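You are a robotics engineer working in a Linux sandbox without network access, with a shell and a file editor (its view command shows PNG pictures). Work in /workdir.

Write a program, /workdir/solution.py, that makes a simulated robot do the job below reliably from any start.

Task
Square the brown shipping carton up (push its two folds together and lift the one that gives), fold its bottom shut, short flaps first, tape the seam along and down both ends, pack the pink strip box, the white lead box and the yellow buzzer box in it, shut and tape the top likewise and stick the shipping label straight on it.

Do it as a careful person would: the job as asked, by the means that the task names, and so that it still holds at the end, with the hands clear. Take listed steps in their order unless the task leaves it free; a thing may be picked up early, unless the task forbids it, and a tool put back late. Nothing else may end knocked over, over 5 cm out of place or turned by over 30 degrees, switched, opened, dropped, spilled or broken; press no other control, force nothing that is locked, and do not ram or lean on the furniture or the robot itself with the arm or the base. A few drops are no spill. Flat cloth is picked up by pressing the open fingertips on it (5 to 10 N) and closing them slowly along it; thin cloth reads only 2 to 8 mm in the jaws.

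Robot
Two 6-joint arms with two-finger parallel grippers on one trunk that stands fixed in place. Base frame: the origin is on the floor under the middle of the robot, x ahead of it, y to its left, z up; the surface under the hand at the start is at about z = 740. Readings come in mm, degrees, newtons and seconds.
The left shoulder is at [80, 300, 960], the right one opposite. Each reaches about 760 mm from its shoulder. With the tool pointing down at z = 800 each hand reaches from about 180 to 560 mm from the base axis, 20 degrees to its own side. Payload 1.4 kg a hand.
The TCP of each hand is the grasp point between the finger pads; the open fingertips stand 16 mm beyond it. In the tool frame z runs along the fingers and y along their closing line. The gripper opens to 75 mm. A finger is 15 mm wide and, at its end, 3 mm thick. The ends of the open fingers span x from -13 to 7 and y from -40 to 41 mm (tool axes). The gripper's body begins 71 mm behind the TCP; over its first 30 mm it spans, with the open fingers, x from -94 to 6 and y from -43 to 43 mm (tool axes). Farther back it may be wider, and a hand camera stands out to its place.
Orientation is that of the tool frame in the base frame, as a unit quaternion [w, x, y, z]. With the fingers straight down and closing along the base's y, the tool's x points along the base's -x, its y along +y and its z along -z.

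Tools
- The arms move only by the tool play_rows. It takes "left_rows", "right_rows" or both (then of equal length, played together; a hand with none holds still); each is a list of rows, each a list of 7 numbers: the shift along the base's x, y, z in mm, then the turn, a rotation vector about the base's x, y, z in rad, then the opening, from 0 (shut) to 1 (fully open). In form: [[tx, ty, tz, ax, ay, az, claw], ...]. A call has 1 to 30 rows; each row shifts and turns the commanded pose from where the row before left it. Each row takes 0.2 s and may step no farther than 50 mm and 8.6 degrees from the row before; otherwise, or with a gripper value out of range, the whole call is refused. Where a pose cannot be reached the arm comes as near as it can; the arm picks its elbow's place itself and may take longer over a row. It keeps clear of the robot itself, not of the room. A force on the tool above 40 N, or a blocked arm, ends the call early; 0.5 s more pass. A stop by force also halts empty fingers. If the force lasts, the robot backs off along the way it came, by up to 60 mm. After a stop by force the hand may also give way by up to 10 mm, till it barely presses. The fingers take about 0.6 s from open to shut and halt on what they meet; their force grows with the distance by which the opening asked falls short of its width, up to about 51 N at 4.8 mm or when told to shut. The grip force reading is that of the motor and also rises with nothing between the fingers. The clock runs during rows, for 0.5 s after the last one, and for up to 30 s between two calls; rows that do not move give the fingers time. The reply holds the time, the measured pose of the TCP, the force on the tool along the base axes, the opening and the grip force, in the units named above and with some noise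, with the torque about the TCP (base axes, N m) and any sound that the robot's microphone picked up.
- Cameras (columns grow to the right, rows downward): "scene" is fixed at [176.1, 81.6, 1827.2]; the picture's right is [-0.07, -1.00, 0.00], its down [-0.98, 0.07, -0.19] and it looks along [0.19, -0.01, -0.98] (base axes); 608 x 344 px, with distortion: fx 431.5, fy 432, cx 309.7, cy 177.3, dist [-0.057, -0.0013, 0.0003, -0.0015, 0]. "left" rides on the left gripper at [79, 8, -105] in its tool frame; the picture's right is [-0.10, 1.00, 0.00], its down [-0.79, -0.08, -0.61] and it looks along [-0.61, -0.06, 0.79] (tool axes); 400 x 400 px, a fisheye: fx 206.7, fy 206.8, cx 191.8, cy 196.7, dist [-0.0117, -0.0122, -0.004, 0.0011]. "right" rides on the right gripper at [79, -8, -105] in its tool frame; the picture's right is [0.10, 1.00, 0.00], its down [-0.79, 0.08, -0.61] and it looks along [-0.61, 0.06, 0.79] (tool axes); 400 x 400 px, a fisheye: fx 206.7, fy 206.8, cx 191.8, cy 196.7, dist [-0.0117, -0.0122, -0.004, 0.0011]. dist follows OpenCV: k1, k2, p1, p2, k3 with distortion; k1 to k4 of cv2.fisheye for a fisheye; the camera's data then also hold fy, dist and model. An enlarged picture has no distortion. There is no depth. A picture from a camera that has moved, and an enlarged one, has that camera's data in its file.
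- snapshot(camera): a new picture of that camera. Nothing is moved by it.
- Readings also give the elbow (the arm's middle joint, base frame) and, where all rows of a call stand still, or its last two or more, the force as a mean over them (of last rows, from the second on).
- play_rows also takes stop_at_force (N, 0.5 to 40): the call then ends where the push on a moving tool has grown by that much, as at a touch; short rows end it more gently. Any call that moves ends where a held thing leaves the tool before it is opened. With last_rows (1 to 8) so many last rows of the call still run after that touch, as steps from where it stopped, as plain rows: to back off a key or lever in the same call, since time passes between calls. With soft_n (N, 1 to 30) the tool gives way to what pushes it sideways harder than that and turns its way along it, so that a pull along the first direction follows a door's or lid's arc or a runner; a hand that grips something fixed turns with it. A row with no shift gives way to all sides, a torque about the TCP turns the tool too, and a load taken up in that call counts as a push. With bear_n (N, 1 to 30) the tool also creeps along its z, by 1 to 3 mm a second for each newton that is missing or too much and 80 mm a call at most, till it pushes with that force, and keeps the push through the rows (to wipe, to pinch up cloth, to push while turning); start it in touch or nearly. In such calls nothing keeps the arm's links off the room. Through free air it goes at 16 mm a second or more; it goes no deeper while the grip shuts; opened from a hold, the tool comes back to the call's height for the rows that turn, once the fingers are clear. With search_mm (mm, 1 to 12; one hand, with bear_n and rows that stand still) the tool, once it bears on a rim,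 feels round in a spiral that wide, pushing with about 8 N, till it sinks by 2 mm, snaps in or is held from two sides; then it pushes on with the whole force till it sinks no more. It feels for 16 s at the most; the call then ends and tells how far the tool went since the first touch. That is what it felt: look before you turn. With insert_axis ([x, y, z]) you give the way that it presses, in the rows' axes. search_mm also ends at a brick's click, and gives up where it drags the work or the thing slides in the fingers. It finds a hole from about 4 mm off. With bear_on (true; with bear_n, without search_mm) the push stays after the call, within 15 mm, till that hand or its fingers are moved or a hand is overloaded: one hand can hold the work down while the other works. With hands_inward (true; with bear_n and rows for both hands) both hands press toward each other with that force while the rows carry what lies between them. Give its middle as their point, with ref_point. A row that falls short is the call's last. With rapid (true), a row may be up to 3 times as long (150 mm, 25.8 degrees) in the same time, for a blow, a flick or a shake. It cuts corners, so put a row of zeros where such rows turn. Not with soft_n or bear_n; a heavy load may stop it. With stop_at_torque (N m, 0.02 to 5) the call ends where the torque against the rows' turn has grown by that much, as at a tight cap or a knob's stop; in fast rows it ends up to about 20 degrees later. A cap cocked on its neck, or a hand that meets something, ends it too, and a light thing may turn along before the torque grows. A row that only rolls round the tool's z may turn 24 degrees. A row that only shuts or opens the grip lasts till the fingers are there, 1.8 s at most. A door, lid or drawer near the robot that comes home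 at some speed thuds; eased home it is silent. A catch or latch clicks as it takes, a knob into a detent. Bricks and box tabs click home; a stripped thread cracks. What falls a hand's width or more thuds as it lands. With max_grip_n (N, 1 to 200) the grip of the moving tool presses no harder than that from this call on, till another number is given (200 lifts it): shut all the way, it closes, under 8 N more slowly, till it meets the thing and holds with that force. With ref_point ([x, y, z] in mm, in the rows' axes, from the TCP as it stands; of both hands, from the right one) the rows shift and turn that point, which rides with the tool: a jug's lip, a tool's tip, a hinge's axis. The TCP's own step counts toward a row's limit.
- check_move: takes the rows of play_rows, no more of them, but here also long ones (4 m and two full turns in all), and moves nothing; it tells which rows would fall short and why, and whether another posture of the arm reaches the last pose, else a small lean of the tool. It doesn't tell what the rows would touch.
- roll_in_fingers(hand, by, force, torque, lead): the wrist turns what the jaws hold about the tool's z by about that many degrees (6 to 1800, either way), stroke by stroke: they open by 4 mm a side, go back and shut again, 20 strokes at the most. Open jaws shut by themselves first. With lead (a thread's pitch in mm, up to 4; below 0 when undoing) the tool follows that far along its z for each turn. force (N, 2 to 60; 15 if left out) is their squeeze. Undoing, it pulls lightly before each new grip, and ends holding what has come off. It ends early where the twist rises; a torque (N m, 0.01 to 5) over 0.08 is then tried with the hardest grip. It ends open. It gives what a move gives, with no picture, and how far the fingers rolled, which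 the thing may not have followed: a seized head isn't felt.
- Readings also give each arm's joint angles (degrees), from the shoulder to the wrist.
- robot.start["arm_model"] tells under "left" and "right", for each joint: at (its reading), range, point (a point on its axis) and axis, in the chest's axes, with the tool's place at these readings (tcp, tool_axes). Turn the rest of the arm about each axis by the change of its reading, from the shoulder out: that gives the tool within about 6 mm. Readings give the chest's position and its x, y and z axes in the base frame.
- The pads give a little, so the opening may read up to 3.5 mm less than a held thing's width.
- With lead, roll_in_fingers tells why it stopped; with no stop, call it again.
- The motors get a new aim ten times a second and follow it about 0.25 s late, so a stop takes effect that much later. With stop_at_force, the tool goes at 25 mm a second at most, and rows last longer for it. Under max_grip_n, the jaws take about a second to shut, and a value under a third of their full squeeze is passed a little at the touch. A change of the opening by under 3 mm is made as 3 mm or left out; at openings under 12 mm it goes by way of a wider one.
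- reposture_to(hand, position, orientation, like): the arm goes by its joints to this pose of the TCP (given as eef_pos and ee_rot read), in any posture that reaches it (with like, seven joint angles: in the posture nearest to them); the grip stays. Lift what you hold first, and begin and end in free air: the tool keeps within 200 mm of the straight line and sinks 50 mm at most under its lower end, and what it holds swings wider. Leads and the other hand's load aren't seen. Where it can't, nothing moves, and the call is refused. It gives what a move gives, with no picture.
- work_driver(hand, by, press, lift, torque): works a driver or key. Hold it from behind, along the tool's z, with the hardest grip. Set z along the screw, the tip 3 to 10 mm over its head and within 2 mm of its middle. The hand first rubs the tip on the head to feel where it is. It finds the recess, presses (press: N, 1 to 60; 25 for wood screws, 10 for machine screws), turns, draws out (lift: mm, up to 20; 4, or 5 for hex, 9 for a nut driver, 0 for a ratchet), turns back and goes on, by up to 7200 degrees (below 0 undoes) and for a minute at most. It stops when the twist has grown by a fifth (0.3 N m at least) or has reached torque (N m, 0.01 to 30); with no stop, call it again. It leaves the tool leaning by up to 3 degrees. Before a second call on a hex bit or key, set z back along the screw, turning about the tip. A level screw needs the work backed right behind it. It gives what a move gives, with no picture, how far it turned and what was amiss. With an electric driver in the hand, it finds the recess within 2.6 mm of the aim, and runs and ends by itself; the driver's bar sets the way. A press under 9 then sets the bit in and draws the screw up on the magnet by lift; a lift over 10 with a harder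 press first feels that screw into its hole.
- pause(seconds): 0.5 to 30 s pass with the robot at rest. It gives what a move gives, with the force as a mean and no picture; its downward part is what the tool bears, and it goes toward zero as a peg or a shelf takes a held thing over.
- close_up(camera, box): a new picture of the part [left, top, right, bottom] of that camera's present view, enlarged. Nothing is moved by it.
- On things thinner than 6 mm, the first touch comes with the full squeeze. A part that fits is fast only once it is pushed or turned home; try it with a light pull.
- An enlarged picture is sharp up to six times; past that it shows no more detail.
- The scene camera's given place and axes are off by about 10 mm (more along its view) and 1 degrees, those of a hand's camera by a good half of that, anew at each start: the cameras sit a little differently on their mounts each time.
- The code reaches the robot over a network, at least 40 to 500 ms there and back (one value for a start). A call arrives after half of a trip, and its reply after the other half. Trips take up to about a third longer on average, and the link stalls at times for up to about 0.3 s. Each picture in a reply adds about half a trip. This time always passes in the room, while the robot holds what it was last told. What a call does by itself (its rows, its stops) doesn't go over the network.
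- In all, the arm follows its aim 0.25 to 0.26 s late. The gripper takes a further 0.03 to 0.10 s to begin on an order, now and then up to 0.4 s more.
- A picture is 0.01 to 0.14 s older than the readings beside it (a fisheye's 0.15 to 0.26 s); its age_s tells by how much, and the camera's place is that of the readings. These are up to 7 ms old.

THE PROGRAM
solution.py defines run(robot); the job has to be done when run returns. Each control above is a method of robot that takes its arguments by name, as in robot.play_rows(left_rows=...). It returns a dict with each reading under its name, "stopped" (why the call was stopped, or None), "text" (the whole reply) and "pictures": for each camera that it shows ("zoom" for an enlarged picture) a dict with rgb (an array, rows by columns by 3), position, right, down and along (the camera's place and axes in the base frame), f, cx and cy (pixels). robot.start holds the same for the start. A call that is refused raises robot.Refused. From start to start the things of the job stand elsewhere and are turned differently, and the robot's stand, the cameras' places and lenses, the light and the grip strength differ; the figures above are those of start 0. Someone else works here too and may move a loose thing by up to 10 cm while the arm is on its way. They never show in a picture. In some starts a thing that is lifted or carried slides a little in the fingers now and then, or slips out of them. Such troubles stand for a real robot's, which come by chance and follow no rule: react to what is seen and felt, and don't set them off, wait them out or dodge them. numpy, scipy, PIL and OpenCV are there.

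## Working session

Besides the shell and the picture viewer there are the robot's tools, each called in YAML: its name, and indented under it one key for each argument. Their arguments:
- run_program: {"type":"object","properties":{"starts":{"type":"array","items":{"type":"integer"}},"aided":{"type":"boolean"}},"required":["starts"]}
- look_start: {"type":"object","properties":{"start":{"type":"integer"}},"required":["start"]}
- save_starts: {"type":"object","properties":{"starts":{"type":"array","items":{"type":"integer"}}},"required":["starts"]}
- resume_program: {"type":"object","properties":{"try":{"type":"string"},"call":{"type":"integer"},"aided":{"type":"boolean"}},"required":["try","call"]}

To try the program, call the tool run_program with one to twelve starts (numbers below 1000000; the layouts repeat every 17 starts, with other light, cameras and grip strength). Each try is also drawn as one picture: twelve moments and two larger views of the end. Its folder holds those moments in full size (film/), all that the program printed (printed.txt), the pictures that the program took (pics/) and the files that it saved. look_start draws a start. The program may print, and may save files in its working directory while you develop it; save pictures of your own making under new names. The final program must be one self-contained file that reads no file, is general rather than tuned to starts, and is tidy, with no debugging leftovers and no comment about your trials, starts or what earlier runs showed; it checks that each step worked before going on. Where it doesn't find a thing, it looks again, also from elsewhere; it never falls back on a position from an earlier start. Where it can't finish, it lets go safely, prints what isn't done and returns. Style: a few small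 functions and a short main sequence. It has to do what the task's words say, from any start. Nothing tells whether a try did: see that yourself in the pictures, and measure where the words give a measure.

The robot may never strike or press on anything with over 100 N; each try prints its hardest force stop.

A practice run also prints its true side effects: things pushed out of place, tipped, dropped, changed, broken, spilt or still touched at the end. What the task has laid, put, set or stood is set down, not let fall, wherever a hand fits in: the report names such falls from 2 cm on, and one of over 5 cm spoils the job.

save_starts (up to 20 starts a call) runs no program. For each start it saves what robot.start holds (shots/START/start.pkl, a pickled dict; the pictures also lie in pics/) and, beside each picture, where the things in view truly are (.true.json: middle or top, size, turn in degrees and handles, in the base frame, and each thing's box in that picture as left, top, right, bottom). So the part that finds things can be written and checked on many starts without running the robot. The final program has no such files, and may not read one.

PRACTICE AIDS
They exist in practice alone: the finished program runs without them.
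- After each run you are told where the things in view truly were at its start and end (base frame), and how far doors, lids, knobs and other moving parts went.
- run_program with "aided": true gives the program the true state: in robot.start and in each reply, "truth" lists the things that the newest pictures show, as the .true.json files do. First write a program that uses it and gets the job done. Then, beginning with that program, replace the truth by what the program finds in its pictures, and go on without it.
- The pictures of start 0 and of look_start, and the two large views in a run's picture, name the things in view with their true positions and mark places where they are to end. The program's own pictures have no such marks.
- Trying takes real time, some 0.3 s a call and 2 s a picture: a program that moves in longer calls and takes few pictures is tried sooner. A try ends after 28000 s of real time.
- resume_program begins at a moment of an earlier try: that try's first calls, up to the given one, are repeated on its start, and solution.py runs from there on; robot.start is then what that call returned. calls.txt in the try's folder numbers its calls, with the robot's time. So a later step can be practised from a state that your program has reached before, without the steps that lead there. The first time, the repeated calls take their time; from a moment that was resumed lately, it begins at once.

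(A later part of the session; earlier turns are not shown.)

```bash
cd /workdir && cat fin/rig.py fin/carton.py
```

```text
from kin import *
from cam import *
from plan import *

JOINT_LAG = vec(0.3, 1.0, 0.9, 0.7, 0.9, 0.6)
JOINT_GIVE = vec(0.06, 0.085, 0.06, 0.42, 0.65, 0.5)
JOINT_SPRING = np.radians(vec(80, 80, 80, 10, 10, 10))
MOST_TRIM = vec(3.5, 3.5, 3.5, 14, 14, 8)
TIP = vec(-3, 0, 16)


class Failed(Exception):
    """A step of the job did not work."""


def check(fine, what):
    if not fine:
        raise Failed(what)


def weight_torques(hand, q):
    """Rough torque (N m) of the arm's own weight about each joint."""
    T, points, directions = chain(hand, q)
    masses = vec(1.3, 0.9, 0.45, 0.35, 0.55, 0.1)
    places = np.vstack([(points[1:4] + points[2:5]) / 2, apply(T, [(-44, 0, -150), (-44, 0, -90), (70, 0, -110)])])
    first = [0, 0, 1, 2, 3, 4]
    moments = np.array([masses[k:] @ (places[k:] - points[j]) for j, k in enumerate(first)])
    return 0.00981 * (moments[:, 0] * directions[:, 1] - moments[:, 1] * directions[:, 0])


class Arm:
    """One arm: its calibration, its aim, the push it keeps up and what was last commanded."""

    def __init__(self, hand, reply):
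        self.hand = hand
        self.offset, self.mount = np.zeros(6), np.eye(4)
        self.claw = min(1.0, reply[hand + '_grip_width'] / 75)
        self.least_width, self.adrift = 0.0, False
        self.carry(None)
        self.read(reply)
        self.rest_here(reply)

    def carry(self, name, grip=np.eye(4), spheres=(), weight=0.0, middle=(0, 0, 0), point=None):
        """Note what the hand holds with this grip: spheres round it, its weight, its middle and its working point."""
        back = inv(grip)
        self.load, self.hold, self.held = name, grip, [(*apply(back, sphere[:3]), sphere[3]) for sphere in spheres]
        self.weight, self.weight_at, self.point = weight, apply(back, middle), TIP if point is None else apply(back, point)

    def rest_here(self, reply):
        """At the start and after a stop, the commanded pose is the measured one."""
        self.sent = read_pose(reply, self.hand)
        self.push, self.lead, self.trim = np.zeros(3), np.zeros(6), np.zeros(6)
        self.aim = self.at()

    def read(self, reply):
        self.q = read_joints(reply, self.hand)
        self.width, self.force = reply[self.hand + '_grip_width'], np.array(reply[self.hand + '_wrist_force'])

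    def error(self, q):
        return self.offset + JOINT_GIVE * weight_torques(self.hand, q)

    def strain(self):
        """Degrees by which the joints trail their command beyond friction."""
        trail = joints_for(self.hand, self.sent)[0] - self.q
        return trail - np.clip(trail, -JOINT_LAG, JOINT_LAG)

    def at(self):
        """Where the tool truly is."""
        return chain(self.hand, self.q + self.error(self.q) - JOINT_GIVE * JOINT_SPRING * self.strain())[0]

    def motor_joints(self, T):
        q = joints_for(self.hand, T)[0]
        return q - self.error(q)

    def margin(self, T):
        q, free = joints_for(self.hand, T)
        q = q - self.offset
        return min((q - JOINT_LOW).min(), (JOINT_HIGH - q).min()) + min(0.0, free + 2)

    def comfort(self, T):
        """Like margin, but it also shuns a nearly straight elbow, which is weak and ill calibrated."""
        return min(self.margin(T), (joints_for(self.hand, T)[0][2] - 34) / 2)

    def effort(self, q, push):
        """Extra joint angles that make the tool push with this force and bear its load."""
        T, points, directions = chain(self.hand, q)
        moments = np.cross(apply(T, self.point) - points, push) + np.cross(apply(T, self.weight_at) - points, self.weight * Z)
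        return (moments * directions).sum(1) / 1000 * (1 / JOINT_SPRING + JOINT_GIVE)

    def command(self, T, push):
        """The pose to command, led a little so that joint friction does not leave the tool behind."""
        q = self.motor_joints(T)
        self.lead = np.clip(self.lead + np.clip(4 * (q - self.motor_joints(self.aim)), -1.2, 1.2), -JOINT_LAG, JOINT_LAG)
        self.aim, self.push = T, push
        return self.pose_for(q + self.lead + self.trim + self.effort(q, push))

    def pose_for(self, q):
        return chain(self.hand, np.clip(q, JOINT_LOW + 0.7, JOINT_HIGH - 0.7))[0]

    def row(self, T):
        step = np.r_[T[:3, 3] - self.sent[:3, 3], rotvec(T[:3, :3] @ self.sent[:3, :3].T), self.claw]
        self.sent, self.least_width = T, 0.0 if self.claw else self.least_width
        return step.tolist()


class Rig:
    def __init__(self, robot):
        self.robot, self.reply = robot, robot.start
        self.arms = {hand: Arm(hand, robot.start) for hand in SIDE}
        self.blocks, self.things, self.scene_shift = {}, {}, np.eye(4)
        self.moved = self.corners_bent = False
        self.scene = self.edge = self.wall = self.carton = self.last_seen = self.gun_home = None

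    def take(self, reply):
        self.reply = reply
        for arm in self.arms.values():
            arm.read(reply)

    def send(self, commands, restarts=300, **options):
        """Play commanded poses, one a row; steps that are too long for a row are split. Tells whether nothing stopped them."""
        check(restarts > 0, 'an arm cannot get any farther')
        fine = {h: [self.arms[h].sent] for h in commands}
        for goals in zip(*commands.values()):
            starts = [poses[-1] for poses in fine.values()]
            parts = int(max(max(gap(a, b) / vec(48, 8.3)) for a, b in zip(starts, goals))) + 1
            for poses, a, b in zip(fine.values(), starts, goals):
                poses += [blend(a, b, (k + 1) / parts) for k in range(parts)]
        for i in range(1, len(poses), 30):
            self.take(self.robot.play_rows(**{h + '_rows': [self.arms[h].row(T) for T in fine[h][i:i + 30]] for h in fine}, **options))
            stop, self.moved = self.reply['stopped'] or '', True
            short = re.findall(r'(left|right) hand out of reach.*?row (\d+).*?short by ([\d.]+)', self.reply['text'])
            slipped = [h for h, arm in self.arms.items() if arm.width < arm.least_width]
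            log('STOP', stop, short, slipped) if stop or short or slipped else 0  #D
            if 'left the tool' in stop and not slipped:
                row = min(i + int(re.search(r'row (\d+)', stop)[1]), len(poses) - 1)
                rest = {h: fine[h][row:] if h in fine else [arm.sent] * (len(poses) - row) for h, arm in self.arms.items()}
                for h, arm in self.arms.items():
                    arm.sent = read_pose(self.reply, h)
                return self.send(rest, restarts - 1, **options)
            for arm in self.arms.values() if stop else ():
                arm.rest_here(self.reply)
            check(not slipped, 'something slipped out of the fingers')
            if stop:
                return False
            if short:
                row = i + int(short[0][1])
                for h in fine:
                    self.arms[h].sent = fine[h][row - 1]
                for h, _, missing in short:
                    before, aim = fine[h][row - 2:row]
                    self.arms[h].sent, self.arms[h].adrift = blend(aim, before, min(1, float(missing) / max(1, gap(aim, before)[0]))), True
                return row < len(poses) and self.send({h: fine[h][row:] for h in fine}, restarts - 5, **options)
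        return True

    def anchor(self, hand):
        """After a row that fell short the commanded pose is not known; this sets it anew, in free air."""
        arm = self.arms[hand]
        x, y, z, w = Rotation.from_matrix(arm.sent[:3, :3]).as_quat()
        with suppress(self.robot.Refused):
            self.take(self.robot.reposture_to(hand=hand, position=arm.sent[:3, 3].tolist(), orientation=[w, x, y, z], like=list(self.reply[hand + '_joint angles'])))
            arm.adrift = False
        log('ANCHOR', hand, arm.adrift, joints_for(hand, arm.sent)[0] - arm.q, self.reply['text'][:200])  #D

    def move(self, paths, claw=None, push=None, speed=100.0, spin=25.0, rest=0, **options):
        """Both hands pass their poses together, at mm and degrees a second at most, and build up a push."""
        size = max(len(p) if isinstance(p, list) else 1 for p in paths.values())

        def spread(first, values):
            values = [first] + (values if isinstance(values, list) else [values])
            return values + values[-1:] * (size + 1 - len(values))
        pushes = {h: spread(self.arms[h].push, (push or {}).get(h, self.arms[h].push)) for h in paths}
        paths = {h: spread(self.arms[h].aim, p) for h, p in paths.items()}
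        seconds = [max(max(*(gap(paths[h][k], paths[h][k + 1]) / vec(speed, spin)),
                           np.linalg.norm(pushes[h][k + 1] - pushes[h][k]) / 20, 1e-4) for h in paths) for k in range(size)]
        clock = np.r_[0, np.cumsum(seconds)]
        marks = np.interp(np.linspace(0, clock[-1], int(np.ceil(clock[-1] / 0.2)) + 1)[1:], clock, np.arange(size + 1))
        marks = [(min(int(m), size - 1), m - min(int(m), size - 1)) for m in list(marks) + [size] * rest]
        commands = {}
        for h, p in paths.items():
            arm, f = self.arms[h], pushes[h]
            arm.claw = (claw or {}).get(h, arm.claw)
            poses = [blend(p[k], p[k + 1], s) for k, s in marks]
            worst = min(poses, key=arm.margin)
            log('UNREACHABLE', h, worst[:3, 3], joints_for(h, worst)) if arm.margin(worst) < 0 else 0  #D
            check(arm.margin(worst) > min(0, arm.margin(arm.aim)) - 9, 'the %s hand cannot reach its place' % h)
            commands[h] = [arm.command(T, f[k] + s * (f[k + 1] - f[k])) for T, (k, s) in zip(poses, marks)]
        return self.send(commands, **options)

    def room(self, hand, skip=()):
        """A function that tells how far spheres of this arm keep from everything known."""
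        other = self.arms['left' if hand == 'right' else 'right']
        others = whole_arm(other.hand, other.aim, other.width, other.held)
        blocks = FIXED + [b for name, b in self.blocks.items() if name not in skip]
        return lambda spheres: clearance(spheres, blocks, others)

    def travel(self, hand, goal, claw=None, speed=170, spin=35):
        """A planned move through free air."""
        arm = self.arms[hand]
        width = max(arm.width, 75 * (claw or 0))
        way, free = plan_path(joints_for(hand, arm.aim)[0], joints_for(hand, goal)[0], lambda q: balls(hand, q, width, arm.held), self.room(hand))
        log('TIGHT', hand, free, goal[:3, 3]) if free < 0 else 0  #D
        if self.move({hand: [chain(hand, q)[0] for q in way]}, None if claw is None else {hand: claw}, speed=speed, spin=spin) and arm.adrift:
            self.anchor(hand)

    def settle(self, *hands, within=2.0, tries=3):
        """Small corrections in free air until the tools are at their aims."""
        for _ in range(tries):
            commands = {}
            for h in hands:
                arm = self.arms[h]
                if np.linalg.norm(apply(arm.at(), arm.point) - apply(arm.aim, arm.point)) > within:
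                    goal = arm.motor_joints(arm.aim)
                    held = arm.trim + arm.effort(goal, arm.push)
                    miss, pull = goal - arm.q, joints_for(h, arm.sent)[0] - held - arm.q
                    way = np.sign(miss)
                    lead = way * np.clip(way * pull, 0.7 * JOINT_LAG, 3 * JOINT_LAG)
                    arm.lead = np.where(np.abs(miss) > 0.15, lead, pull - miss)
                    commands[h] = [arm.pose_for(goal + arm.lead + held)]
            if not commands:
                break
            self.send(commands)

    def firm(self, paths, push=None, bearing=None, limit=1.0, **options):
        """Like move, but after each pose the command is led by what the tools lag, except along a bearing direction."""
        for goals in zip(*paths.values()):
            if not self.move(dict(zip(paths, goals)), push=push, **options):
                return False
            for h in paths:
                arm, free = self.arms[h], (bearing or {}).get(h, np.zeros(3))
                off = apply(arm.at(), arm.point) - apply(arm.aim, arm.point)
                miss = arm.motor_joints(shifted(arm.aim, free * (free @ off))) - arm.q
                arm.trim = np.clip(arm.trim + 0.8 * (miss - np.clip(miss, -0.3, 0.3)), -limit * MOST_TRIM, limit * MOST_TRIM)
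        return True

    def relax(self, *hands):
        for h in hands:
            self.arms[h].trim = np.zeros(6)

    def grip(self, claw, **options):
        for h, opening in claw.items():
            self.arms[h].claw = opening
        return self.send({h: [self.arms[h].sent] for h in claw}, **options)

    def look(self, camera, box=None):
        """A picture, taken at rest, with the camera's corrected pose."""
        if self.moved and camera in self.arms:
            self.take(self.robot.pause(seconds=0.5))
            self.moved = False
        if box is None:
            reply = self.robot.snapshot(camera=camera)
        else:
            reply = self.robot.close_up(camera=camera, box=[int(b) for b in box])
        view = View(reply['pictures'][camera if box is None else 'zoom'])
        view.camera, view.given = camera, view.T
        view.arms = {h: copy.copy(arm) for h, arm in self.arms.items()}
        view.truth, view.time = reply.get('truth'), self.reply['time']  #D
        self.correct(view)
        return view

    def correct(self, view):
        if view.camera in view.arms:
            arm = view.arms[view.camera]
            view.T = arm.at() @ inv(chain(arm.hand, arm.q)[0]) @ view.given @ arm.mount
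        else:
            view.T = self.scene_shift @ view.given
from things import *

FLAPS = ('near', 'far', 'left', 'right')
FLAT_OPENING = pose((-2, -50.5, 0), turn(X, 90))


class Carton:
    """The carton as seen from the opening S that is being worked on: the angle of its walls, of each flap, and of the flaps at the other end."""

    def __init__(self, S, **angles):
        self.S, self.angles = S, {'walls': 90.0, 'other': 0.0, **dict.fromkeys(FLAPS, 0.0), **angles}

    def lies(self):
        return abs(self.S[2, 2]) < 0.5

    def slant(self):
        """From the middle of the opening to the middle of the far wall."""
        return turn(Z, self.angles['walls']) @ (75, 0, 0) + 2 * Y

    def changed(self, x=0, y=0, yaw=0, **angles):
        """The carton slid on the table and with other angles; the near wall stays in place as the walls turn."""
        new = Carton(self.S, **{**self.angles, **angles})
        new.S = slid(self.S, (x, y, yaw)) @ pose(new.slant() - self.slant())
        return new

    def panels(self):
        """Walls and flaps, each as its middle and two half edges."""
        across = turn(Z, self.angles['walls']) @ X
        outward = np.cross(across, Z)
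        sides = [(-self.slant(), 110 * X, -Y, 0), (self.slant(), 110 * X, Y, 0), (-110 * X - 2 * outward, 73 * across, -outward, 4), (110 * X + 2 * outward, 73 * across, outward, 4)]
        panels = []
        for name, (middle, half, out, sunk) in zip(FLAPS, sides):
            panels.append((middle - 50.5 * Z, half * 1.02, (50.5 - sunk) * Z))
            for angle, end in ((self.angles[name], 1), (self.angles['other'], -1)):
                flap = 38.5 * (np.cos(np.radians(angle)) * end * Z - np.sin(np.radians(angle)) * out)
                panels.append((middle + (end * (50.5 - sunk) - 50.5) * Z + flap, half, flap))
        panels = np.array(panels) @ self.S[:3, :3].T
        panels[:, 0] += self.S[:3, 3]
        return panels

    def corners(self):
        panels = self.panels()
        return panels[:, :1] + vec((1, 1), (1, -1), (-1, -1), (-1, 1)) @ panels[:, 1:]

    def block(self):
        points = apply(inv(self.S), self.corners().reshape(-1, 3))
        return self.S @ pose((points.max(0) + points.min(0)) / 2), np.ptp(points, axis=0) / 2 + 2

    def turned_over(self):
        """The same carton, shut at this end, as seen from its other opening."""
        return Carton(self.S @ pose((0, 0, -101), turn(X, 180)), walls=180 - self.angles['walls'], other=90.0)


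def flat_carton(middle):
    """The flat carton whose outline has this middle."""
    return Carton(pose((*middle[:2, 3], TABLE + 6.6), middle[:3, :3]) @ FLAT_OPENING, walls=2)


def flat_middle(carton):
    """The middle of a lying carton's outline once it is pressed flat."""
    return carton.changed(walls=2).S @ inv(FLAT_OPENING)


def under(carton):
    """The frame on the table under the middle of a lying carton's lower wall."""
    return carton.S @ pose(-carton.slant() - (0, 2, 50.5), turn(X, -90))


def far_wall_frame(carton):
    """The opening as it will be when the walls are square and the far wall has stayed in place."""
    return carton.S @ pose(carton.slant() - 77 * Y)


def by_far_wall(S, **angles):
    """The carton whose far wall stands as that of a square carton at S does."""
    return Carton(S @ pose(77 * Y - Carton(S, **angles).slant()), **angles)
```

```bash
cd /workdir && cat fin/job.py
```

```text
from fold import *

TAPE_RUN = {'up': [(126, -52, 25), (126, -34, 25), (126, -16, 25)],
            'over': [(132, -4, 25), (132, 22, 24), (112, 26, 23), (96, 24, 22), (94, 20, 22)],
            'first half': [(92, 14, 22), (65, 14, 21), (35, 14, 20), (5, 14, 18)],
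            'second half': [(-25, 14, 6), (-60, 14, -10), (-92, 14, -25)],
            'edge': [(-104, 14, -30)],
            'round': [(-120, 22, -38), (-138, 16, -48), (-138, -16, -55), (-134, -22, -55)],
            'down': [(-126, -22, -55), (-126, -40, -55), (-126, -56, -55)],
            'cut': [(-132, -58, -28)],
            'away': [(-160, -72, -25)]}
TIPPING = [(0, 882), (15, 898), (30, 903), (45, 898), (60, 880), (72, 855), (80, 835), (82, 819)]
LABEL_ASIDE = -29


def taping_poses(S):
    run = [TAPE_RUN[part][-1] for part in ('second half', 'down', 'away')] + [TAPE_RUN['round'][2], (140, -52, 25)]
    return {'right': [gun_at(S, *step) @ GRIP_TO_TAPE for step in run],
            'left': [end_tool(S, 'left', (80, 0, 3), 34), side_tool(S, (-15, 100, 25)), side_tool(S, (0, 55, 25))]}


def gun_room(S, blocks):
    """How far the running gun and its hand keep from the room, the robot and the arm that holds the carton."""
    start, end = gun_at(S, 150, -52, 25), [gun_at(S, *step) for step in TAPE_RUN['edge'] + TAPE_RUN['round'] + TAPE_RUN['down'][2:]]
    guns, holder = np.vstack([gun_bulk(G) for G in end]), whole_arm('left', side_tool(S, (0, 55, 0)), 0)
    fingers = np.vstack([balls('right', joints_for('right', G @ GRIP_TO_TAPE)[0], 22)[:12] for G in end])
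    return min(clearance(gun_bulk(start), blocks[1:]), clearance(guns, blocks[1:], holder) + 12, clearance(fingers, [], holder) - 45)


def run_gun(rig, S, part, pressing=NONE, speed=35):
    """Run the roller along a part of the seam with a force given in the carton's axes; gives S shifted to where the roller felt it."""
    arm, force = rig.arms['right'], S[:3, :3] @ pressing
    way = units(force)
    for step in TAPE_RUN[part]:
        rig.firm({'right': [gun_at(S, *step) @ arm.hold]}, {'right': force}, {'right': way}, speed=speed, spin=14 if part == 'cut' else 25)
        S = shifted(S, way * np.clip(0.7 * way @ (apply(arm.at(), arm.point) - apply(arm.aim, arm.point)), -2, 4))
    gunlog(rig, S, part)  #D
    return S


def hold_shut(rig):
    """Hold the long flaps down with the left hand and bring the gun before the carton's right end."""
    S = reach(rig, lambda S: {'left': end_tool(S, 'left', (80, 0, 68), 34)}, 1, 'near', 'far')
    check(long_flaps_beyond(rig, 30), 'a long flap stands up')
    rig.move({'left': end_tool(S, 'left', (80, 0, 20), 34)}, push={'left': -6 * Z}, speed=40)
    rig.move({'left': end_tool(S, 'left', (80, 0, 3), 34)}, {'left': 40 / 75}, {'left': -14 * Z}, speed=30)
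    S = see_carton(rig, 'near', 'far', near=90, far=90)
    check(long_flaps_beyond(rig, 55), 'the long flaps are not held shut')
    note_carton(rig, rig.carton.changed(near=90, far=90))
    rig.travel('right', gun_at(S, 160, -30, 25) @ rig.arms['right'].hold)
    see_gun_in_hand(rig)
    return S


def draw_off(rig, onward):
    """Draw the left hand off the flaps along its fingers, then take it on through these poses."""
    left = rig.arms['left']
    clear = shifted(left.aim, 12 * Z - 22 * left.aim[:3, 2])
    check(any(rig.move({'left': clear}, push={'left': NONE}) for _ in range(3)), 'the left hand does not come off the carton')
    check(any(rig.move({'left': onward}, {'left': 0}) for _ in range(3)), 'the left hand cannot make way')


def lay_tape(rig, S):
    """Tape up the right end, along the seam and down the left end, and cut; the left hand makes way and holds the carton."""
    gunlog(rig, S, 'ready')  #D
    rig.move({'right': [gun_at(S, along, height, 25) @ rig.arms['right'].hold for along, height in ((160, -35), (140, -52))]})
    rig.settle('right')
    run_gun(rig, S, 'up', -5 * X, 25)
    run_gun(rig, S, 'over')
    felt = run_gun(rig, S, 'first half', -6 * Z)
    draw_off(rig, [end_tool(S, 'left', (86, 70, 38), 34), side_tool(S, (-50, 135, 25))])
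    felt = run_gun(rig, felt, 'second half', -6 * Z)
    rig.move({'left': [side_tool(S, (-15, 100, 25)), side_tool(S, (0, 55, 25))]})
    rig.move({'left': side_tool(S, (0, 55, 2))}, push={'left': -8 * Z}, speed=40)
    status(rig, 'holds', ['left'])  #D
    run_gun(rig, felt, 'edge', -6 * Z)
    run_gun(rig, felt, 'round')
    felt = run_gun(rig, felt, 'down', 5 * X, 25)
    run_gun(rig, felt, 'cut', 3 * X)
    rig.relax('right')
    run_gun(rig, felt, 'away', speed=30)
    rig.relax('right')
    status(rig, 'holds', ['left'])  #D
    draw_off(rig, [side_tool(S, (-30, 130, 30))])


def look_at_seam(rig):
    """Pictures of the seam and of both its ends."""
    S = rig.carton.S
    for hand in SIDE:
        bring_camera(rig, hand, apply(S, (-SIDE[hand] * 114, 0, -10)), S[:3, :3] @ unit((-SIDE[hand], 0, 0.6)))
    views = glance(rig, S[:3, 3])
    keep('seam', views, S=S, angles=rig.carton.angles)  #D
    return views


def tape_seam(rig):
    """Tape the seam that is uppermost, along it and down both ends."""
    fold_long_flaps(rig)
    usual = Carton(seam_frame(390, -80, rig.carton.S[2, 3], 45), **rig.carton.angles)
    slide_carton(rig, *site(rig, usual, taping_poses, (0, -4, 4, -8, 8, -12, 12), gun_room))
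    go_to_posture(rig, 'left')
    take_gun(rig)
    lift(rig, 'right', by=90 * Z)
    lay_tape(rig, hold_shut(rig))
    go_to_posture(rig, 'left')
    lift(rig, 'right', by=150 * Z)
    rig.travel('right', shifted(rig.things['gun'] @ rig.arms['right'].hold, 70 * Z))
    put(rig, 'gun', rig.things['gun'])
    see_carton(rig)
    views = look_at_seam(rig)
    S = see_carton(rig, 'near', 'far')
    check(long_flaps_beyond(rig, 70), 'the tape does not hold the seam')
    note_carton(rig, rig.carton.changed(near=90, far=90))
    log('    bare', bare_lengths(views, S))  #D
    check((bare_lengths(views, S) < vec(14, 40, 14)).all(), 'the tape does not cover the seam and both its ends')


def tipping_poses(S):
    frames = [pose((*S[:2, 3], z), S[:3, :3] @ turn(X, -angle)) for angle, z in TIPPING[::2] + TIPPING[-1:]]
    return {hand: [clamp_tool(frames[0], hand, 30)] + [clamp_tool(K, hand) for K in frames] + [clamp_tool(frames[-1], hand, 25)] for hand in SIDE}


def tip_over(rig):
    """Tip the carton on its side between both hands."""
    goal, will_do = site(rig, Carton(seam_frame(415, 0, BOTTOM_UP), **rig.carton.angles), tipping_poses)
    slide_carton(rig, goal, will_do)

    def clamps(K, out=0):
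        return {hand: clamp_tool(K, hand, out) for hand in SIDE}
    K = reach(rig, lambda S: clamps(shifted(S, -51.5 * Z), 30), 0.73) @ pose(-51.5 * Z)
    rig.move(clamps(K, 12))
    rig.settle(*SIDE)
    rig.move(clamps(K), push={hand: SIDE[hand] * 10 * K[:3, 0] for hand in SIDE}, speed=30)
    note_carton(rig, Carton(pose((*goal[:2, 3], TABLE + 79), goal[:3, :3] @ turn(X, -90)) @ pose(50.5 * Z), **rig.carton.angles).turned_over())
    way = [pose((*G[:2, 3], z), G[:3, :3] @ turn(X, -angle)) for angle, z in TIPPING for G in [blend(K, goal, angle / 82)]]
    rig.move({hand: [clamps(G)[hand] for G in way] for hand in SIDE}, speed=60)
    status(rig, 'tipped')  #D
    rig.move({hand: [clamps(way[-1], 12)[hand], shifted(clamps(way[-1], 25)[hand], 20 * Z)] for hand in SIDE}, push=dict.fromkeys(SIDE, NONE), speed=60)
    see_carton(rig)
    lift(rig, *SIDE, by=70 * Z)
    go_to_posture(rig, 'right')


def packing_tool(S, name, height=0):
    """The hand with a box at this height over its place in the carton; it leans, as it is wider than the box."""
    (along, lean), off, tilt = BOX_PLACES[name]
    aside = np.sign(lean) * np.interp(height, (48, 130), (16, 6))
    T = S @ pose((along, aside, BOXES[name][2] / 2 - 92 + height), turn(Z, 180)) @ box_grip(BOXES[name], off, tilt)
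    T = about(T[:3, 3], S[:3, 1], np.interp(height, (85, 130), (tilt, min(tilt, 0))) - tilt) @ T
    T = about(T[:3, 3], S[:3, 0], np.interp(height, (130, 220), (0, 25))) @ T
    return about(T[:3, 3] + 72 * Z, S[:3, 0], lean * np.interp(height, (48, 130), (1, 0))) @ T


def packing_poses(S):
    return {'left': [short_tool(S, 'left', 0)] + [packing_tool(S, name, height) for name in BOXES for height in (130, 220)], 'right': [short_tool(S, 'right', 0)]}


def packing_site(rig):
    return site(rig, Carton(seam_frame(385, 45, UPRIGHT), other=90), packing_poses)


def turn_over(rig):
    """Tip the carton on its side, then stand it on its bottom by a top flap."""
    if not rig.carton.angles['other']:
        tip_over(rig)
    if rig.carton.lies():
        stand_up(rig, packing_site(rig)[0], -5)
        rig.move({'left': rig.arms['left'].aim}, {'left': 0.7}, {'left': NONE}, rest=2)
        lift(rig, 'left', by=-55 * rig.arms['left'].aim[:3, 2])
        see_carton(rig, *FLAPS)


def lower_box(rig, name):
    """Lower the held box to the carton's floor; tells whether it got there."""
    left = rig.arms['left']
    S = reach(rig, lambda S: {'left': packing_tool(S, name, 220)}, None)
    rig.move({'left': packing_tool(S, name, 175)}, speed=70)
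    for height in (130, 85, 48, 22, -2):
        rig.move({'left': packing_tool(S, name, height)}, speed=70 if height > 30 else 35)
        rig.settle('left', tries=2 if height > 0 else 0)
        status(rig, 'down %d' % height, ['left'])  #D
        if left.at()[2, 3] > left.aim[2, 3] + 20:
            rig.move({'left': [packing_tool(S, name, back) for back in (48, 85, 130, 175, 220) if back > height]})
            return False
    release(rig, name)
    rig.move({'left': [packing_tool(S, name, height) for height in (35, 85, 130, 175, 200)]})
    return True


def lies_packed(rig, name):
    """Whether the left camera sees a box at its place in the carton."""
    along, lean = BOX_PLACES[name][0]
    top = see_carton(rig) @ pose((along, 36 * np.sign(lean), BOXES[name][2] - 96))
    share = covered([rig.look('left')], {'grey': 1, 'pink': 1, 'lemon': 1}, top, BOXES[name])
    log('    packed %.2f' % share)  #D
    return share > 0.25


def fetch_box(rig, name):
    clear_site(rig)
    return pick(rig, name, packing_grip(rig, name, rig.things[name])[0])


def pack(rig):
    """Set the three boxes down side by side in the carton."""
    for name in [name for name in BOX_PLACES if name in rig.things]:
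        if (np.abs(apply(inv(rig.carton.S), rig.things[name][:3, 3])[:2]) > (110, 75)).any():
            check(any(fetch_box(rig, name) for _ in range(4)), 'the %s box could not be picked up' % name)
            check(any(lower_box(rig, name) for _ in range(3)), 'the %s box does not go into the carton' % name)
            check(lies_packed(rig, name), 'the %s box is not in the carton' % name)
            boxlog(rig)  #D
        del rig.things[name]
        rig.blocks.pop(name, None)


def label_tool(S, grip, back, height):
    return S @ pose((-back, LABEL_ASIDE, height + 2), turn(Z, 180)) @ grip


def label_pull(F, azimuth, pitch):
    """The hand before the label's free end, on it, and peeling it off the feeder."""
    grip = F @ label_grip(azimuth, pitch)
    return [F @ label_grip(azimuth, pitch, -30), grip, shifted(grip, -25 * F[:3, 0] + 20 * Z), shifted(F @ label_grip(azimuth, pitch - 8), -40 * F[:3, 0] + 120 * Z)]


def take_label(rig):
    """Slide the carton to where it can be labelled, and pull the label off the feeder."""
    ways = itertools.product(range(-40, 41, 10), (30, 22, 38, 46))
    way, value = choose(ways, lambda w: 0.1 * abs(w[0]) + 0.2 * abs(w[1] - 30), lambda w: ease(rig, 'right', label_pull(rig.things['label'], *w), solid(rig, 'label'), 40))
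    log('label grip', way, value)  #D
    grip = label_grip(0.82 * way[0], way[1] + 2)
    usual = Carton(seam_frame(400, 20, UPRIGHT, 0), **rig.carton.angles)
    slide_carton(rig, *site(rig, usual, lambda S: {'right': [label_tool(S, grip, 23, 110), label_tool(S, grip, 0, 6), label_tool(S, grip, -50, 22)]}, range(-30, 31, 10)))
    go_to_posture(rig, 'left')
    F = reach_thing(rig, 'right', 'label', label_grip(*way, -30), 40 / 75)
    check(F is not None, 'the label feeder has moved')
    rig.move({'right': F @ label_grip(*way)}, speed=40)
    rig.settle('right')
    rig.grip({'right': 0})
    rig.move({'right': label_pull(F, *way)[2:]}, speed=50)
    labellog(rig, 'up')  #D
    check(covered([rig.look('right')], {'white': 1}, F, LABEL) < 0.25, 'the label has stayed on its feeder')
    del rig.things['label']
    rig.arms['right'].carry('label', grip, [(*apply(grip, (-3, 0, z)), 42) for z in (40, 90)])


def dab(rig, S, along, across=0):
    """Press the left fingertips on a spot of the label."""
    def spot(height):
        return aimed(apply(S, (along, LABEL_ASIDE + across, height + 5)), -68, 48)
    rig.travel('left', spot(22), 0)
    rig.move({'left': spot(0)}, push={'left': -7 * Z}, speed=15)
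    status(rig, 'dab', ['left'])  #D


def straighten_label(rig, S):
    """Turn the label, which lies on the top without sticking yet, along the seam."""
    right, turned = rig.arms['right'], 0
    if bring_camera(rig, 'left', apply(S, (-30, LABEL_ASIDE - 15, 10))):
        for _ in range(3):
            skew = label_skew(rig.look('left'), S)
            labellog(rig, 'laid')  #D
            if abs(skew) < 1.2:
                break
            turned = np.clip(turned - skew, -10, 10)
            rig.move({'right': label_tool(about(apply(S, (-20, LABEL_ASIDE, 0)), Z, turned) @ S, right.hold, 0, 6)}, speed=20)
            rig.settle('right')


def lay_label(rig):
    """Lay the label on the top, along the seam; the left hand tacks it while the right one lets go."""
    right = rig.arms['right']
    grip = right.hold
    S = reach(rig, lambda S: {'right': label_tool(S, grip, 23, 112)}, None)
    labellog(rig, 'over')  #D
    for back, height in ((23, 85), (15, 60), (5, 35), (0, 15), (0, 6)):
        rig.move({'right': label_tool(S, grip, back, height)}, speed=40)
        rig.settle('right')
    straighten_label(rig, S)
    dab(rig, S, -40)
    rig.move({'right': shifted(right.aim, 5 * Z)}, {'right': 14 / 75})
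    rig.move({'right': shifted(right.aim, 11 * Z - 47 * unit(right.aim[:3, 2] * (1, 1, 0)))}, speed=30)
    right.carry(None)
    go_to_posture(rig, 'right')
    lift(rig, 'left', by=22 * Z)


def stick_label(rig):
    """Stick the label on, press it down all over and see that it sits straight."""
    if 'label' in rig.things:
        take_label(rig)
    if rig.arms['right'].load:
        lay_label(rig)
    for spot in ((0, 0), (42, 0), (42, 22), (0, 22), (-42, 22), (-42, -22), (0, -22), (42, -22)):
        dab(rig, rig.carton.S, *spot)
        lift(rig, 'left', by=22 * Z)
    labellog(rig, 'end')  #D
    label = label_on(look_at_seam(rig), see_carton(rig))
    log('    label at', label is not None and (label[:2, 3], azimuth_of(label[:3, 0])))  #D
    check(label is not None and abs(label[1, 0]) < np.sin(np.radians(9)), 'the label does not sit straight on the top')


def withdraw(rig):
    for hand in SIDE:
        go_to_posture(rig, hand)


def attempt(rig, step, tries=4):
    """Do a step; after a mishap let go, look again and take the step up from where things stand."""
    for k in range(tries):
        try:
            if k and rig.carton is not None:
                find_carton(rig)
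                for name in list(rig.things):
                    with suppress(Failed):
                        locate(rig, name)
            return step(rig)
        except (Failed, ValueError, IndexError, rig.robot.Refused) as mishap:
            log('MISHAP', mishap, 'call', DEV['n'], '' if isinstance(mishap, Failed) else 'CRASH ' + traceback.format_exc()[-700:])  #D
            let_go(rig)
            if k == tries - 1:
                raise Failed(mishap)


STEPS = [(survey, 'finding the things'), (erect, 'squaring the carton up'),
         (fold_bottom_short_flaps, "folding the bottom's short flaps"), (fold_long_flaps, "folding the bottom's long flaps"),
         (tape_seam, 'taping the bottom'), (turn_over, 'turning the carton over'), (pack, 'packing the boxes'),
         (fold_top_short_flaps, "folding the top's short flaps"), (fold_long_flaps, "folding the top's long flaps"),
         (tape_seam, 'taping the top'), (put_gun_back, 'putting the tape gun back'), (stick_label, 'sticking the label on'),
         (withdraw, 'drawing the hands back')]


def run(robot):
    rig = Rig(robot)
    for k, (step, _) in enumerate(STEPS):
        try:
            attempt(rig, step)
        except Failed as mishap:
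            print('Stopped, as %s. Not done: %s.' % (mishap, ', '.join(aim for _, aim in STEPS[k:])))
            return
```

```bash
cd /workdir && cat fin/dev.py; ls runs | tail -20; grep -v "^ *spy" runs/133_start120/log.txt | head -70
```

```text
import pickle, os, time, traceback, sys
np.set_printoptions(precision=1,suppress=True,linewidth=200)
_logf=open('log.txt','w'); _trf=open('trace.txt','w'); DEV={'n':0,'G':np.eye(4),'look':0,'step':''}
def log(*a): print(*a,file=_logf,flush=True)
def status(rig,tag='',hands=SIDE):
    for h in hands:
        a=rig.arms[h]; T=a.at()
        log('  ',tag,'t%.0f'%rig.reply['time'],h[0],'at',T[:3,3],'err',T[:3,3]-a.aim[:3,3],'%.1fdeg'%gap(T,a.aim)[1],'F',a.force,'w',a.width)
class Counted:
    def __init__(s,robot): s.__dict__.update(_r=robot,start=robot.start,Refused=robot.Refused)
    def __getattr__(s,k):
        f=getattr(s._r,k)
        def g(**a):
            if k=='play_rows' and FILM and not a.pop('whole',0):
                n=len(a.get('left_rows') or a['right_rows'])
                for i in range(0,n,FILM):
                    r=g(whole=1,**{q:x[i:i+FILM] if q.endswith('rows') else x for q,x in a.items()}); spy(RIG[0],r)
                    if r['stopped']: break
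                return r
            DEV['n']+=1; r=f(**a)
            if k in('play_rows','pause') and RIG:
                w=sys._getframe(1); st=[]
                while w: st.append('%s:%d'%(w.f_code.co_name,w.f_lineno)); w=w.f_back
                print(DEV['n'],'t%.1f'%r['time'],len(a.get('left_rows') or a.get('right_rows') or []),'<'.join(x.split(':')[0] for x in st[1:4]),*['| %s q %s trail %s F %s w %.1f g %.0f'%(h[0],read_joints(r,h),joints_for(h,RIG[0].arms[h].sent)[0]-read_joints(r,h),np.r_[r[h+'_wrist_force'],100*np.array(r[h+'_torque'])],r[h+'_grip_width'],r[h+'_grasp_force']) for h in SIDE if h+'_rows' in a],r['stopped'] or '',file=_trf,flush=True)
            for l in r['text'].split('\n'):
                if 'hear' in l and 'rip' not in l: log('     HEARD',l[:100])
            return r
        return g
RIG=[]
def spy(rig,r=None,tag=''):
    rig.moved=False
    for a in rig.arms.values(): a.read(r or rig.reply)
    V=close_up(rig,vec(380,0,840),260)+[rig.look(h) for h in SIDE if h[0] in SPY]; T=truths(V); c=rig.carton and true_carton(T,rig.carton,DEV['G']); keep('spy',V)
    P=[apply(inv(under(c) if abs(c.S[2,1])>0.7 else c.S),apply(a.at(),a.point)).round() if c else a.at()[:3,3].round() for a in rig.arms.values()]
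    log('     spy',tag,DEV['look'],c and show(c),'L',P[0],rig.arms['left'].force.round(),'R',P[1],rig.arms['right'].force.round())
def truths(views): return {t['name'].replace('brown shipping carton','c').strip():t for v in views for t in v.truth or []}
def true_things(T):
    o={k.split()[0]:pose(t['centre'],turn(Z,t['yaw'])) for k,t in T.items() if 'box' in k}
    if 'c inside' in T: t=T['c inside']; R=turn(Z,t['yaw']); o['flat']=pose(vec(*t['top'][:2],745)+44.5*R[:,1]+77*R[:,0],R)
    if 'red tape gun' in T: t=T['red tape gun']; o['gun']=pose(t['centre'],turn(Z,t['yaw']))
    if 'shipping label' in T: t=T['shipping label']; o['label']=pose(t['centre'],turn(Z,t['yaw']+90))
    return o
def yaw_of(T): return np.degrees(np.arctan2(T[1,0],T[0,0]))
def miss(k,F,T):
    p=180 if k in BOXES else 360
    return '%s %s'%(k,None) if F is None else '%s %s %.0f'%(k,F[:2,3].round(),yaw_of(F))+('' if T is None else ' err %s %.1f'%(F[:2,3]-(DEV['G']@T)[:2,3],(yaw_of(F)-yaw_of(DEV['G']@T)+p/2)%p-p/2))
def keep(name,views,**extra):
    os.makedirs('looks',exist_ok=True); DEV['look']+=1
    V=[{**{k:x for k,x in v.__dict__.items() if k not in('colours','free')},'arms':{h:a.__dict__ for h,a in v.arms.items()}} for v in views]
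    pickle.dump(dict(extra,views=V,G=DEV['G'],step=DEV['step'],n=DEV['n']),open('looks/%03d_%s.pkl'%(DEV['look'],name),'wb'))
def align(rig,views,F):
    keep('survey',views); T=true_things(truths(views)); ks=[k for k in F if F[k] is not None and k in T and gap(F[k],T[k])[0]<60]
    if len(ks)>2:
        A=np.array([F[k][:3,3] for k in ks]); B=np.array([T[k][:3,3] for k in ks]); a,b=A.mean(0),B.mean(0)
        R=turn(Z,np.degrees(np.arctan2(np.cross(B-b,A-a)[:,2].sum(),((A-a)*(B-b))[:,:2].sum()))); DEV['G']=pose((a-R@b)*(1,1,0),R)
    log('edge %.0f wall %.0f'%(rig.edge,rig.wall),'|'.join(miss(k,F[k],T.get(k)) for k in F))
def noted(rig,name,views,F):
    log('   #%d'%(DEV['look']+1),'t%.0f'%rig.reply['time'],miss(name,F,true_things(truths(views)).get(name)),[v.camera[0] for v in views]); keep(name,views,found=F,near=rig.things.get(name),thing=name)
def cparts(th):
    c,s=np.cos(np.radians(th)),np.sin(np.radians(th)); P={}
    for n,p,h in (('front',(-75*c,-75*s-2),50.5),('back',(75*c,75*s+2),50.5),('left',(-110-2*s,2*c),46.5),('right',(110+2*s,-2*c),46.5)):
        P['c %s wall'%n if n!='front' else 'c']=('centre',vec(p[0],0,p[1]))
        P['c %s bottom flap'%n]=('pivot',vec(p[0],-h,p[1])); P['c %s top flap'%n]=('pivot',vec(p[0],h,p[1]))
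    return P
def true_carton(T,guess,G):
    top=guess.angles['other']>45; last=DEV.setdefault('angles',{})
    last.update({k:t['now'] for k,t in T.items() if 'now' in t})
    th=next((T[k]['now'] if k!='c back wall' else 180-T[k]['now'] for k in ('c left wall','c right wall','c back wall') if k in T),last.get('th',2)); last['th']=th
    P=cparts(th); ks=[k for k in P if k in T]
    if len(ks)<3: return None
    A=[P[k][1] for k in ks]; B=[vec(*T[k][P[k][0]]) for k in ks]; a,b=np.mean(A,0),np.mean(B,0)
    A=[p-a for p in A]; B=[p-b for p in B]
    for k in ks:
        if 'flap' in k and k.split()[1] in('front','back'):
            A.append(X*60*(1 if k in('c back bottom flap','c front top flap') else -1)); B.append(60*vec(*T[k]['axis']))
    R=Rotation.align_vectors(np.array(B),np.array(A))[0].as_matrix(); K=G@pose(b-R@a,R)
    sx=1 if K[:3,0]@guess.S[:3,0]>0 else -1; z=Y*(1 if top else -1); y=np.cross(z,X*sx)
    S=K@pose(z*50.5,np.column_stack([X*sx,y,z])); e='top' if top else 'bottom'
    names=dict(far='back' if y[2]>0 else 'front',near='front' if y[2]>0 else 'back',right='right' if sx>0 else 'left',left='left' if sx>0 else 'right')
    c=Carton(S,walls=180-th if top else th,other=guess.angles['other'],**{k:last.get('c %s %s flap'%(n,e),0) for k,n in names.items()})
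    c.legs=[last.get('c %s %s flap'%(n,'bottom' if top else 'top'),0) for n in names.values()]; return c
def show(c): return '%s yaw %.1f tip %.0f '%(c.S[:3,3],yaw_of(c.S)+90,np.degrees(np.arccos(min(1,max(abs(c.S[2,2]),abs(c.S[2,1]))))))+' '.join('%s=%.0f'%(k[0],a) for k,a in c.angles.items() if k!='other')
def tracked(rig,views,guess,loose,c,fit):
    T=truths(views); true=true_carton(T,c,DEV['G']); tag='   #%d t%.0f %s'%(DEV['look']+1,rig.reply['time'],''.join(v.camera[0] for v in views))
    keep('carton',views,guess=(guess.S,guess.angles),loose=loose,true=true and (true.S,true.angles,true.legs),blocks=dict(rig.blocks),found=(c.S,c.angles))
    log(tag,show(c),'fit %.2f'%fit,'| off' if true else '',*([c.S[:2,3]-true.S[:2,3],'%.1f'%(yaw_of(c.S)-yaw_of(true.S)),' '.join('%s%+.0f'%(k[0],a-true.angles[k]) for k,a in c.angles.items() if abs(a-true.angles[k])>4),'tip %s'%show(true).split('tip ')[1].split()[0]] if true else []))
def peek(rig,*cams):
    r=[rig.look(c) for c in cams]; return r,truths(r)
def gunlog(rig,S,tag):
    R=rig.arms['right']; s=''
    if tag in('ready','first half','down'):
        V,T=peek(rig,'right','scene'); keep('gun_held',V,grip=R.hold,S=S); g=T.get('red tape gun')
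        if g: s='grip off %s'%apply(inv(R.at()@inv(R.hold)),apply(DEV['G'],g['centre']))
    log('    ',tag,'roller',apply(inv(S),apply(R.at(),R.point)),'F',S[:3,:3].T@R.force,'w',R.width,s)
def boxlog(rig):
    V,T=peek(rig,'left'); keep('packed',V,S=rig.carton.S)
    log('     boxes',*['%s %s %.0f tilt %s'%(k[:5],apply(inv(rig.carton.S)@DEV['G'],t['centre']).round(),t['yaw'],t.get('tilt')) for k,t in T.items() if 'box' in k])
def labellog(rig,tag):
    V,T=peek(rig,'right','scene'); keep('label_'+tag,V,S=rig.carton.S); t=T.get('shipping label'); R=rig.arms['right']
    log('     label',tag,t and (apply(inv(rig.carton.S)@DEV['G'],t['centre']).round(),'yaw',t['yaw']+yaw_of(DEV['G'])-yaw_of(rig.carton.S),'tilt',t.get('tilt')),'w',R.width)
def pack_state(rig):
    d={k:v for k,v in rig.__dict__.items() if k not in('robot','arms','scene','carton','reply','last_seen')}
    return dict(rig=d,arms={h:a.__dict__ for h,a in rig.arms.items()},scene=rig.scene and {k:v for k,v in rig.scene.__dict__.items() if k not in('arms','colours','free')},carton=rig.carton and (rig.carton.S,rig.carton.angles),dev=dict(DEV))
def run_dev(robot):
    rig=Rig(Counted(robot)); first=0; RIG.append(rig)
    if RESUME:
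        s=pickle.load(open('/workdir/runs/%s/ck%02d.pkl'%RESUME,'rb')); first=RESUME[1]; rig.__dict__.update(s['rig']); DEV.update(s['dev'])
        for h in SIDE: rig.arms[h].__dict__.update(s['arms'][h])
        rig.scene=View.__new__(View); rig.scene.__dict__.update(s['scene']); rig.last_seen=rig.carton=s['carton'] and Carton(s['carton'][0],**s['carton'][1])
    try:
        for k,(step,_) in enumerate(STEPS):
            if first<=k<=LAST:
                DEV['step']='%02d_%s'%(k,step.__name__); log('== %d %s call %d t%.0f'%(k,step.__name__,DEV['n'],rig.reply['time'])); pickle.dump(pack_state(rig),open('ck%02d.pkl'%k,'wb')); attempt(rig,step)
        log('DONE t%.0f'%rig.reply['time']); pickle.dump(pack_state(rig),open('ck%02d.pkl'%(min(LAST,len(STEPS))+1),'wb')); log('call',DEV['n'])
    except Failed as e: log('FAILED',e,'call',DEV['n'])
    except Exception: log('CRASH',traceback.format_exc()[-900:])
run=run_dev
130_start110
130_start111
130_start115
130_start116
130_start117
130_start118
131_start102
132_start119
132_start120
132_start121
132_start123
132_start125
132_start128
132_start129
132_start130
132_start131
132_start133
132_start134
132_start136
133_start120
== 2 fold_bottom_short_flaps call 217 t302
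   #12 t311 slr [393.4  26.8 918. ] yaw -0.6 tip 0 w=41 n=0 f=0 l=0 r=0 fit 0.08 | off [-1.6 -0.8] -0.4 f-4 tip 4
   flap t322 r at [445.5 -83.8 969.6] err [ 1.6 -0.9 -4.3] 0.4deg F [5.7 1.  1.2] w 2.6
   #13 t328 slr [386.5  21.2 918. ] yaw -0.6 tip 0 w=44 n=0 f=0 l=0 r=0 fit 0.21 | off [-0.9 -3.8] 0.1  tip 2
   #14 t342 slr [367.5  -9.  918. ] yaw -0.7 tip 0 w=72 n=0 f=0 l=0 r=0 fit 0.22 | off [-0.4 -3. ] 0.1  tip 2
   #15 t355 slr [366.7 -17.1 918. ] yaw -0.7 tip 0 w=78 n=0 f=0 l=0 r=0 fit 0.23 | off [ 0.7 -3. ] 0.4  tip 1
   #20 t363 slr [366.1 -17.6 918. ] yaw -0.6 tip 0 w=77 n=0 f=0 l=1 r=0 fit 0.25 | off [ 0.5 -3.5] 0.4  tip 1
    short by 19
   #32 t384 slr [368.7 -20.2 918. ] yaw -1.8 tip 0 w=78 n=0 f=0 l=2 r=0 fit 0.30 | off [ 1.4 -3.2] 0.1  tip 0
   #36 t392 slr [369.9 -19.3 918. ] yaw -0.5 tip 0 w=77 n=0 f=0 l=2 r=0 fit 0.31 | off [ 1.8 -4.1] 0.4  tip 0
    short by 0
   short t414 l at [360.1  43.5 896. ] err [-8.5  6.7 -4.9] 2.7deg F [-2.3  1.1  4.6] w 0.0
   #53 t421 slr [367.1 -32.6 918. ] yaw -1.6 tip 0 w=89 n=0 f=0 l=5 r=0 fit 0.18 | off [-3.4 -1.5] -0.2  tip 2
   #57 t431 slr [366.5 -28.2 918. ] yaw -2.1 tip 0 w=89 n=0 f=0 l=2 r=0 fit 0.11 | off [-7.1 -3. ] -1.1  tip 3
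    short by -5
   short t455 l at [363.5  48.8 896.1] err [-5.6  5.8 -4.8] 1.6deg F [-0.9  0.3  4.7] w 0.0
   #74 t462 slr [365.7 -29.3 918. ] yaw -2.5 tip 0 w=91 n=0 f=0 l=13 r=0 fit 0.04 | off [-9.3 -1.8] -1.4 w+5 l+11 tip 3
   #75 t462 s [371.6 -28.3 918. ] yaw -3.2 tip 0 w=89 n=0 f=0 l=3 r=0 fit 0.12 | off [-3.4 -0.9] -2.1  tip 3
MISHAP the carton is not as it should be call 389 
   #76 t485 s [371.2 -31.7 918. ] yaw 1.0 tip 0 w=86 n=1 f=-1 l=5 r=-2 fit 0.40 | off [-0.8 -0.5] -2.5  tip 0
    gun score 1.84
   #77 t488 gun [ 533. -470.] 0 ['s', 'r']
    label score 2.44
   #78 t488 label [ 534. -287.] 4 err [-0.5  0.6] -0.3 ['s', 'r']
    yellow score 4.07 2.04 0.88
   #79 t488 yellow [497. 366.] 0 err [-1.  -2.6] -0.3 ['s', 'l']
    pink score 4.49 -0.07 1.77
   #80 t488 pink [355. 487.] 1 err [ 0.1 -2. ] 1.0 ['s', 'l']
    white score 3.43 0.06 0.89
   #81 t488 white [404. 389.] 71 err [1.4 0.2] -0.1 ['s', 'l']
   #82 t497 sr [373.4 -31.6 918. ] yaw 4.1 tip 0 w=84 n=1 f=-1 l=5 r=-2 fit 0.29 | off [ 1.4 -0.4] 0.6  tip 0
   flap t502 r at [456.9 -86.8 971.9] err [ 2.7 -0.7 -2. ] 0.3deg F [ 5.8 -0.2  4.2] w 2.6
   #83 t504 sr [376.5 -32.1 918. ] yaw 3.9 tip 0 w=86 n=1 f=-1 l=5 r=-2 fit 0.33 | off [ 0.7 -1.1] 0.3  tip 0
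   #91 t517 slr [376.3 -32.3 918. ] yaw 4.2 tip 0 w=85 n=1 f=-1 l=3 r=-2 fit 0.31 | off [ 0.8 -1.5] 0.6  tip 0
    short by 23
   #101 t535 slr [378.  -53.6 918. ] yaw 4.2 tip 0 w=101 n=1 f=-1 l=8 r=-2 fit 0.28 | off [ 1.3 -1.8] 0.8  tip 0
   #102 t542 slr [376.6 -65.3 918. ] yaw 4.9 tip 0 w=87 n=1 f=-1 l=8 r=-2 fit 0.30 | off [0.8 1.2] 0.5  tip 1
   #107 t550 slr [376.5 -69.5 918. ] yaw 5.2 tip 0 w=86 n=1 f=-1 l=7 r=-2 fit 0.30 | off [ 0.1 -0.8] 0.8  tip 1
    short by 2
   short t571 l at [367.    3.4 904.1] err [-3.1  4.9  3.2] 1.2deg F [0.3 0.  4.7] w 0.0
   #123 t578 slr [378.7 -79.1 918. ] yaw 3.9 tip 0 w=88 n=1 f=-1 l=7 r=-2 fit 0.21 | off [-2.  -1.4] 0.4  tip 2
   #127 t586 slr [383.6 -76.5 918. ] yaw 5.2 tip 0 w=87 n=1 f=-1 l=7 r=-2 fit 0.18 | off [-2.3 -1.9] 1.5  tip 3
    short by 2
   short t609 l at [370.9  -0.2 896.1] err [-6.3  8.  -4.8] 2.3deg F [ 0.9 -1.9  3.1] w 0.0
   #143 t616 slr [384.1 -78.3 918. ] yaw 5.0 tip 0 w=88 n=1 f=-1 l=8 r=-2 fit 0.11 | off [-3.  -1.5] 1.2  tip 3
UNREACHABLE right [ 470.8 -123.1  973.2] (array([ 12.7,  49.7,  38.9,  95.6,  43.2, -78.5]), np.float64(-7.564948682266788))
MISHAP the right hand cannot reach its place call 557 
   #144 t636 sr [384.3 -80.1 918. ] yaw 6.4 tip 0 w=86 n=-0 f=2 l=8 r=-3 fit 0.46 | off [ 0.6 -0.4] -0.8  tip 0
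    gun score 1.89
   #145 t636 gun [ 534. -470.] 1 ['s', 'r']
    label score 2.38
   #146 t636 label [ 534. -287.] 4 err [-0.2  0.5] -0.2 ['s', 'r']
    yellow score 3.96 2.04 0.88
   #147 t636 yellow [497. 366.] -0 err [-1.  -2.3] -0.7 ['s', 'l']
    pink score 4.47 -0.08 1.76
   #148 t636 pink [355. 488.] 1 err [ 0.2 -1.4] 0.8 ['s', 'l']
    white score 3.44 0.12 0.96
   #149 t636 white [404. 390.] 71 err [1.7 1.2] 0.0 ['s', 'l']
UNREACHABLE right [ 474.5 -159.1 1024.9] (array([  8.4,  40. ,  43. ,  95.2,  42. , -87.2]), np.float64(-7.193083954339258))
MISHAP the right hand cannot reach its place call 578 
   #150 t654 sr [383.8 -79.4 918. ] yaw 6.2 tip 0 w=86 n=-0 f=1 l=10 r=-3 fit 0.47 | off [0.1 0.3] -1.0  tip 0
    gun score 1.79
   #151 t654 gun [ 533. -469.] -0 ['s', 'r']
    label score 2.38
   #152 t654 label [ 534. -287.] 4 err [-0.8  0.8] -0.3 ['s', 'r']
    yellow score 4.13 2.05 0.91
   #153 t654 yellow [498. 366.] -0 err [-0.8 -2.6] -0.5 ['s', 'l']
    pink score 4.40 -0.03 1.82
   #154 t654 pink [355. 486.] 0 err [ 0.6 -3.1] -0.0 ['s', 'l']
    white score 3.46 0.13 0.81
```

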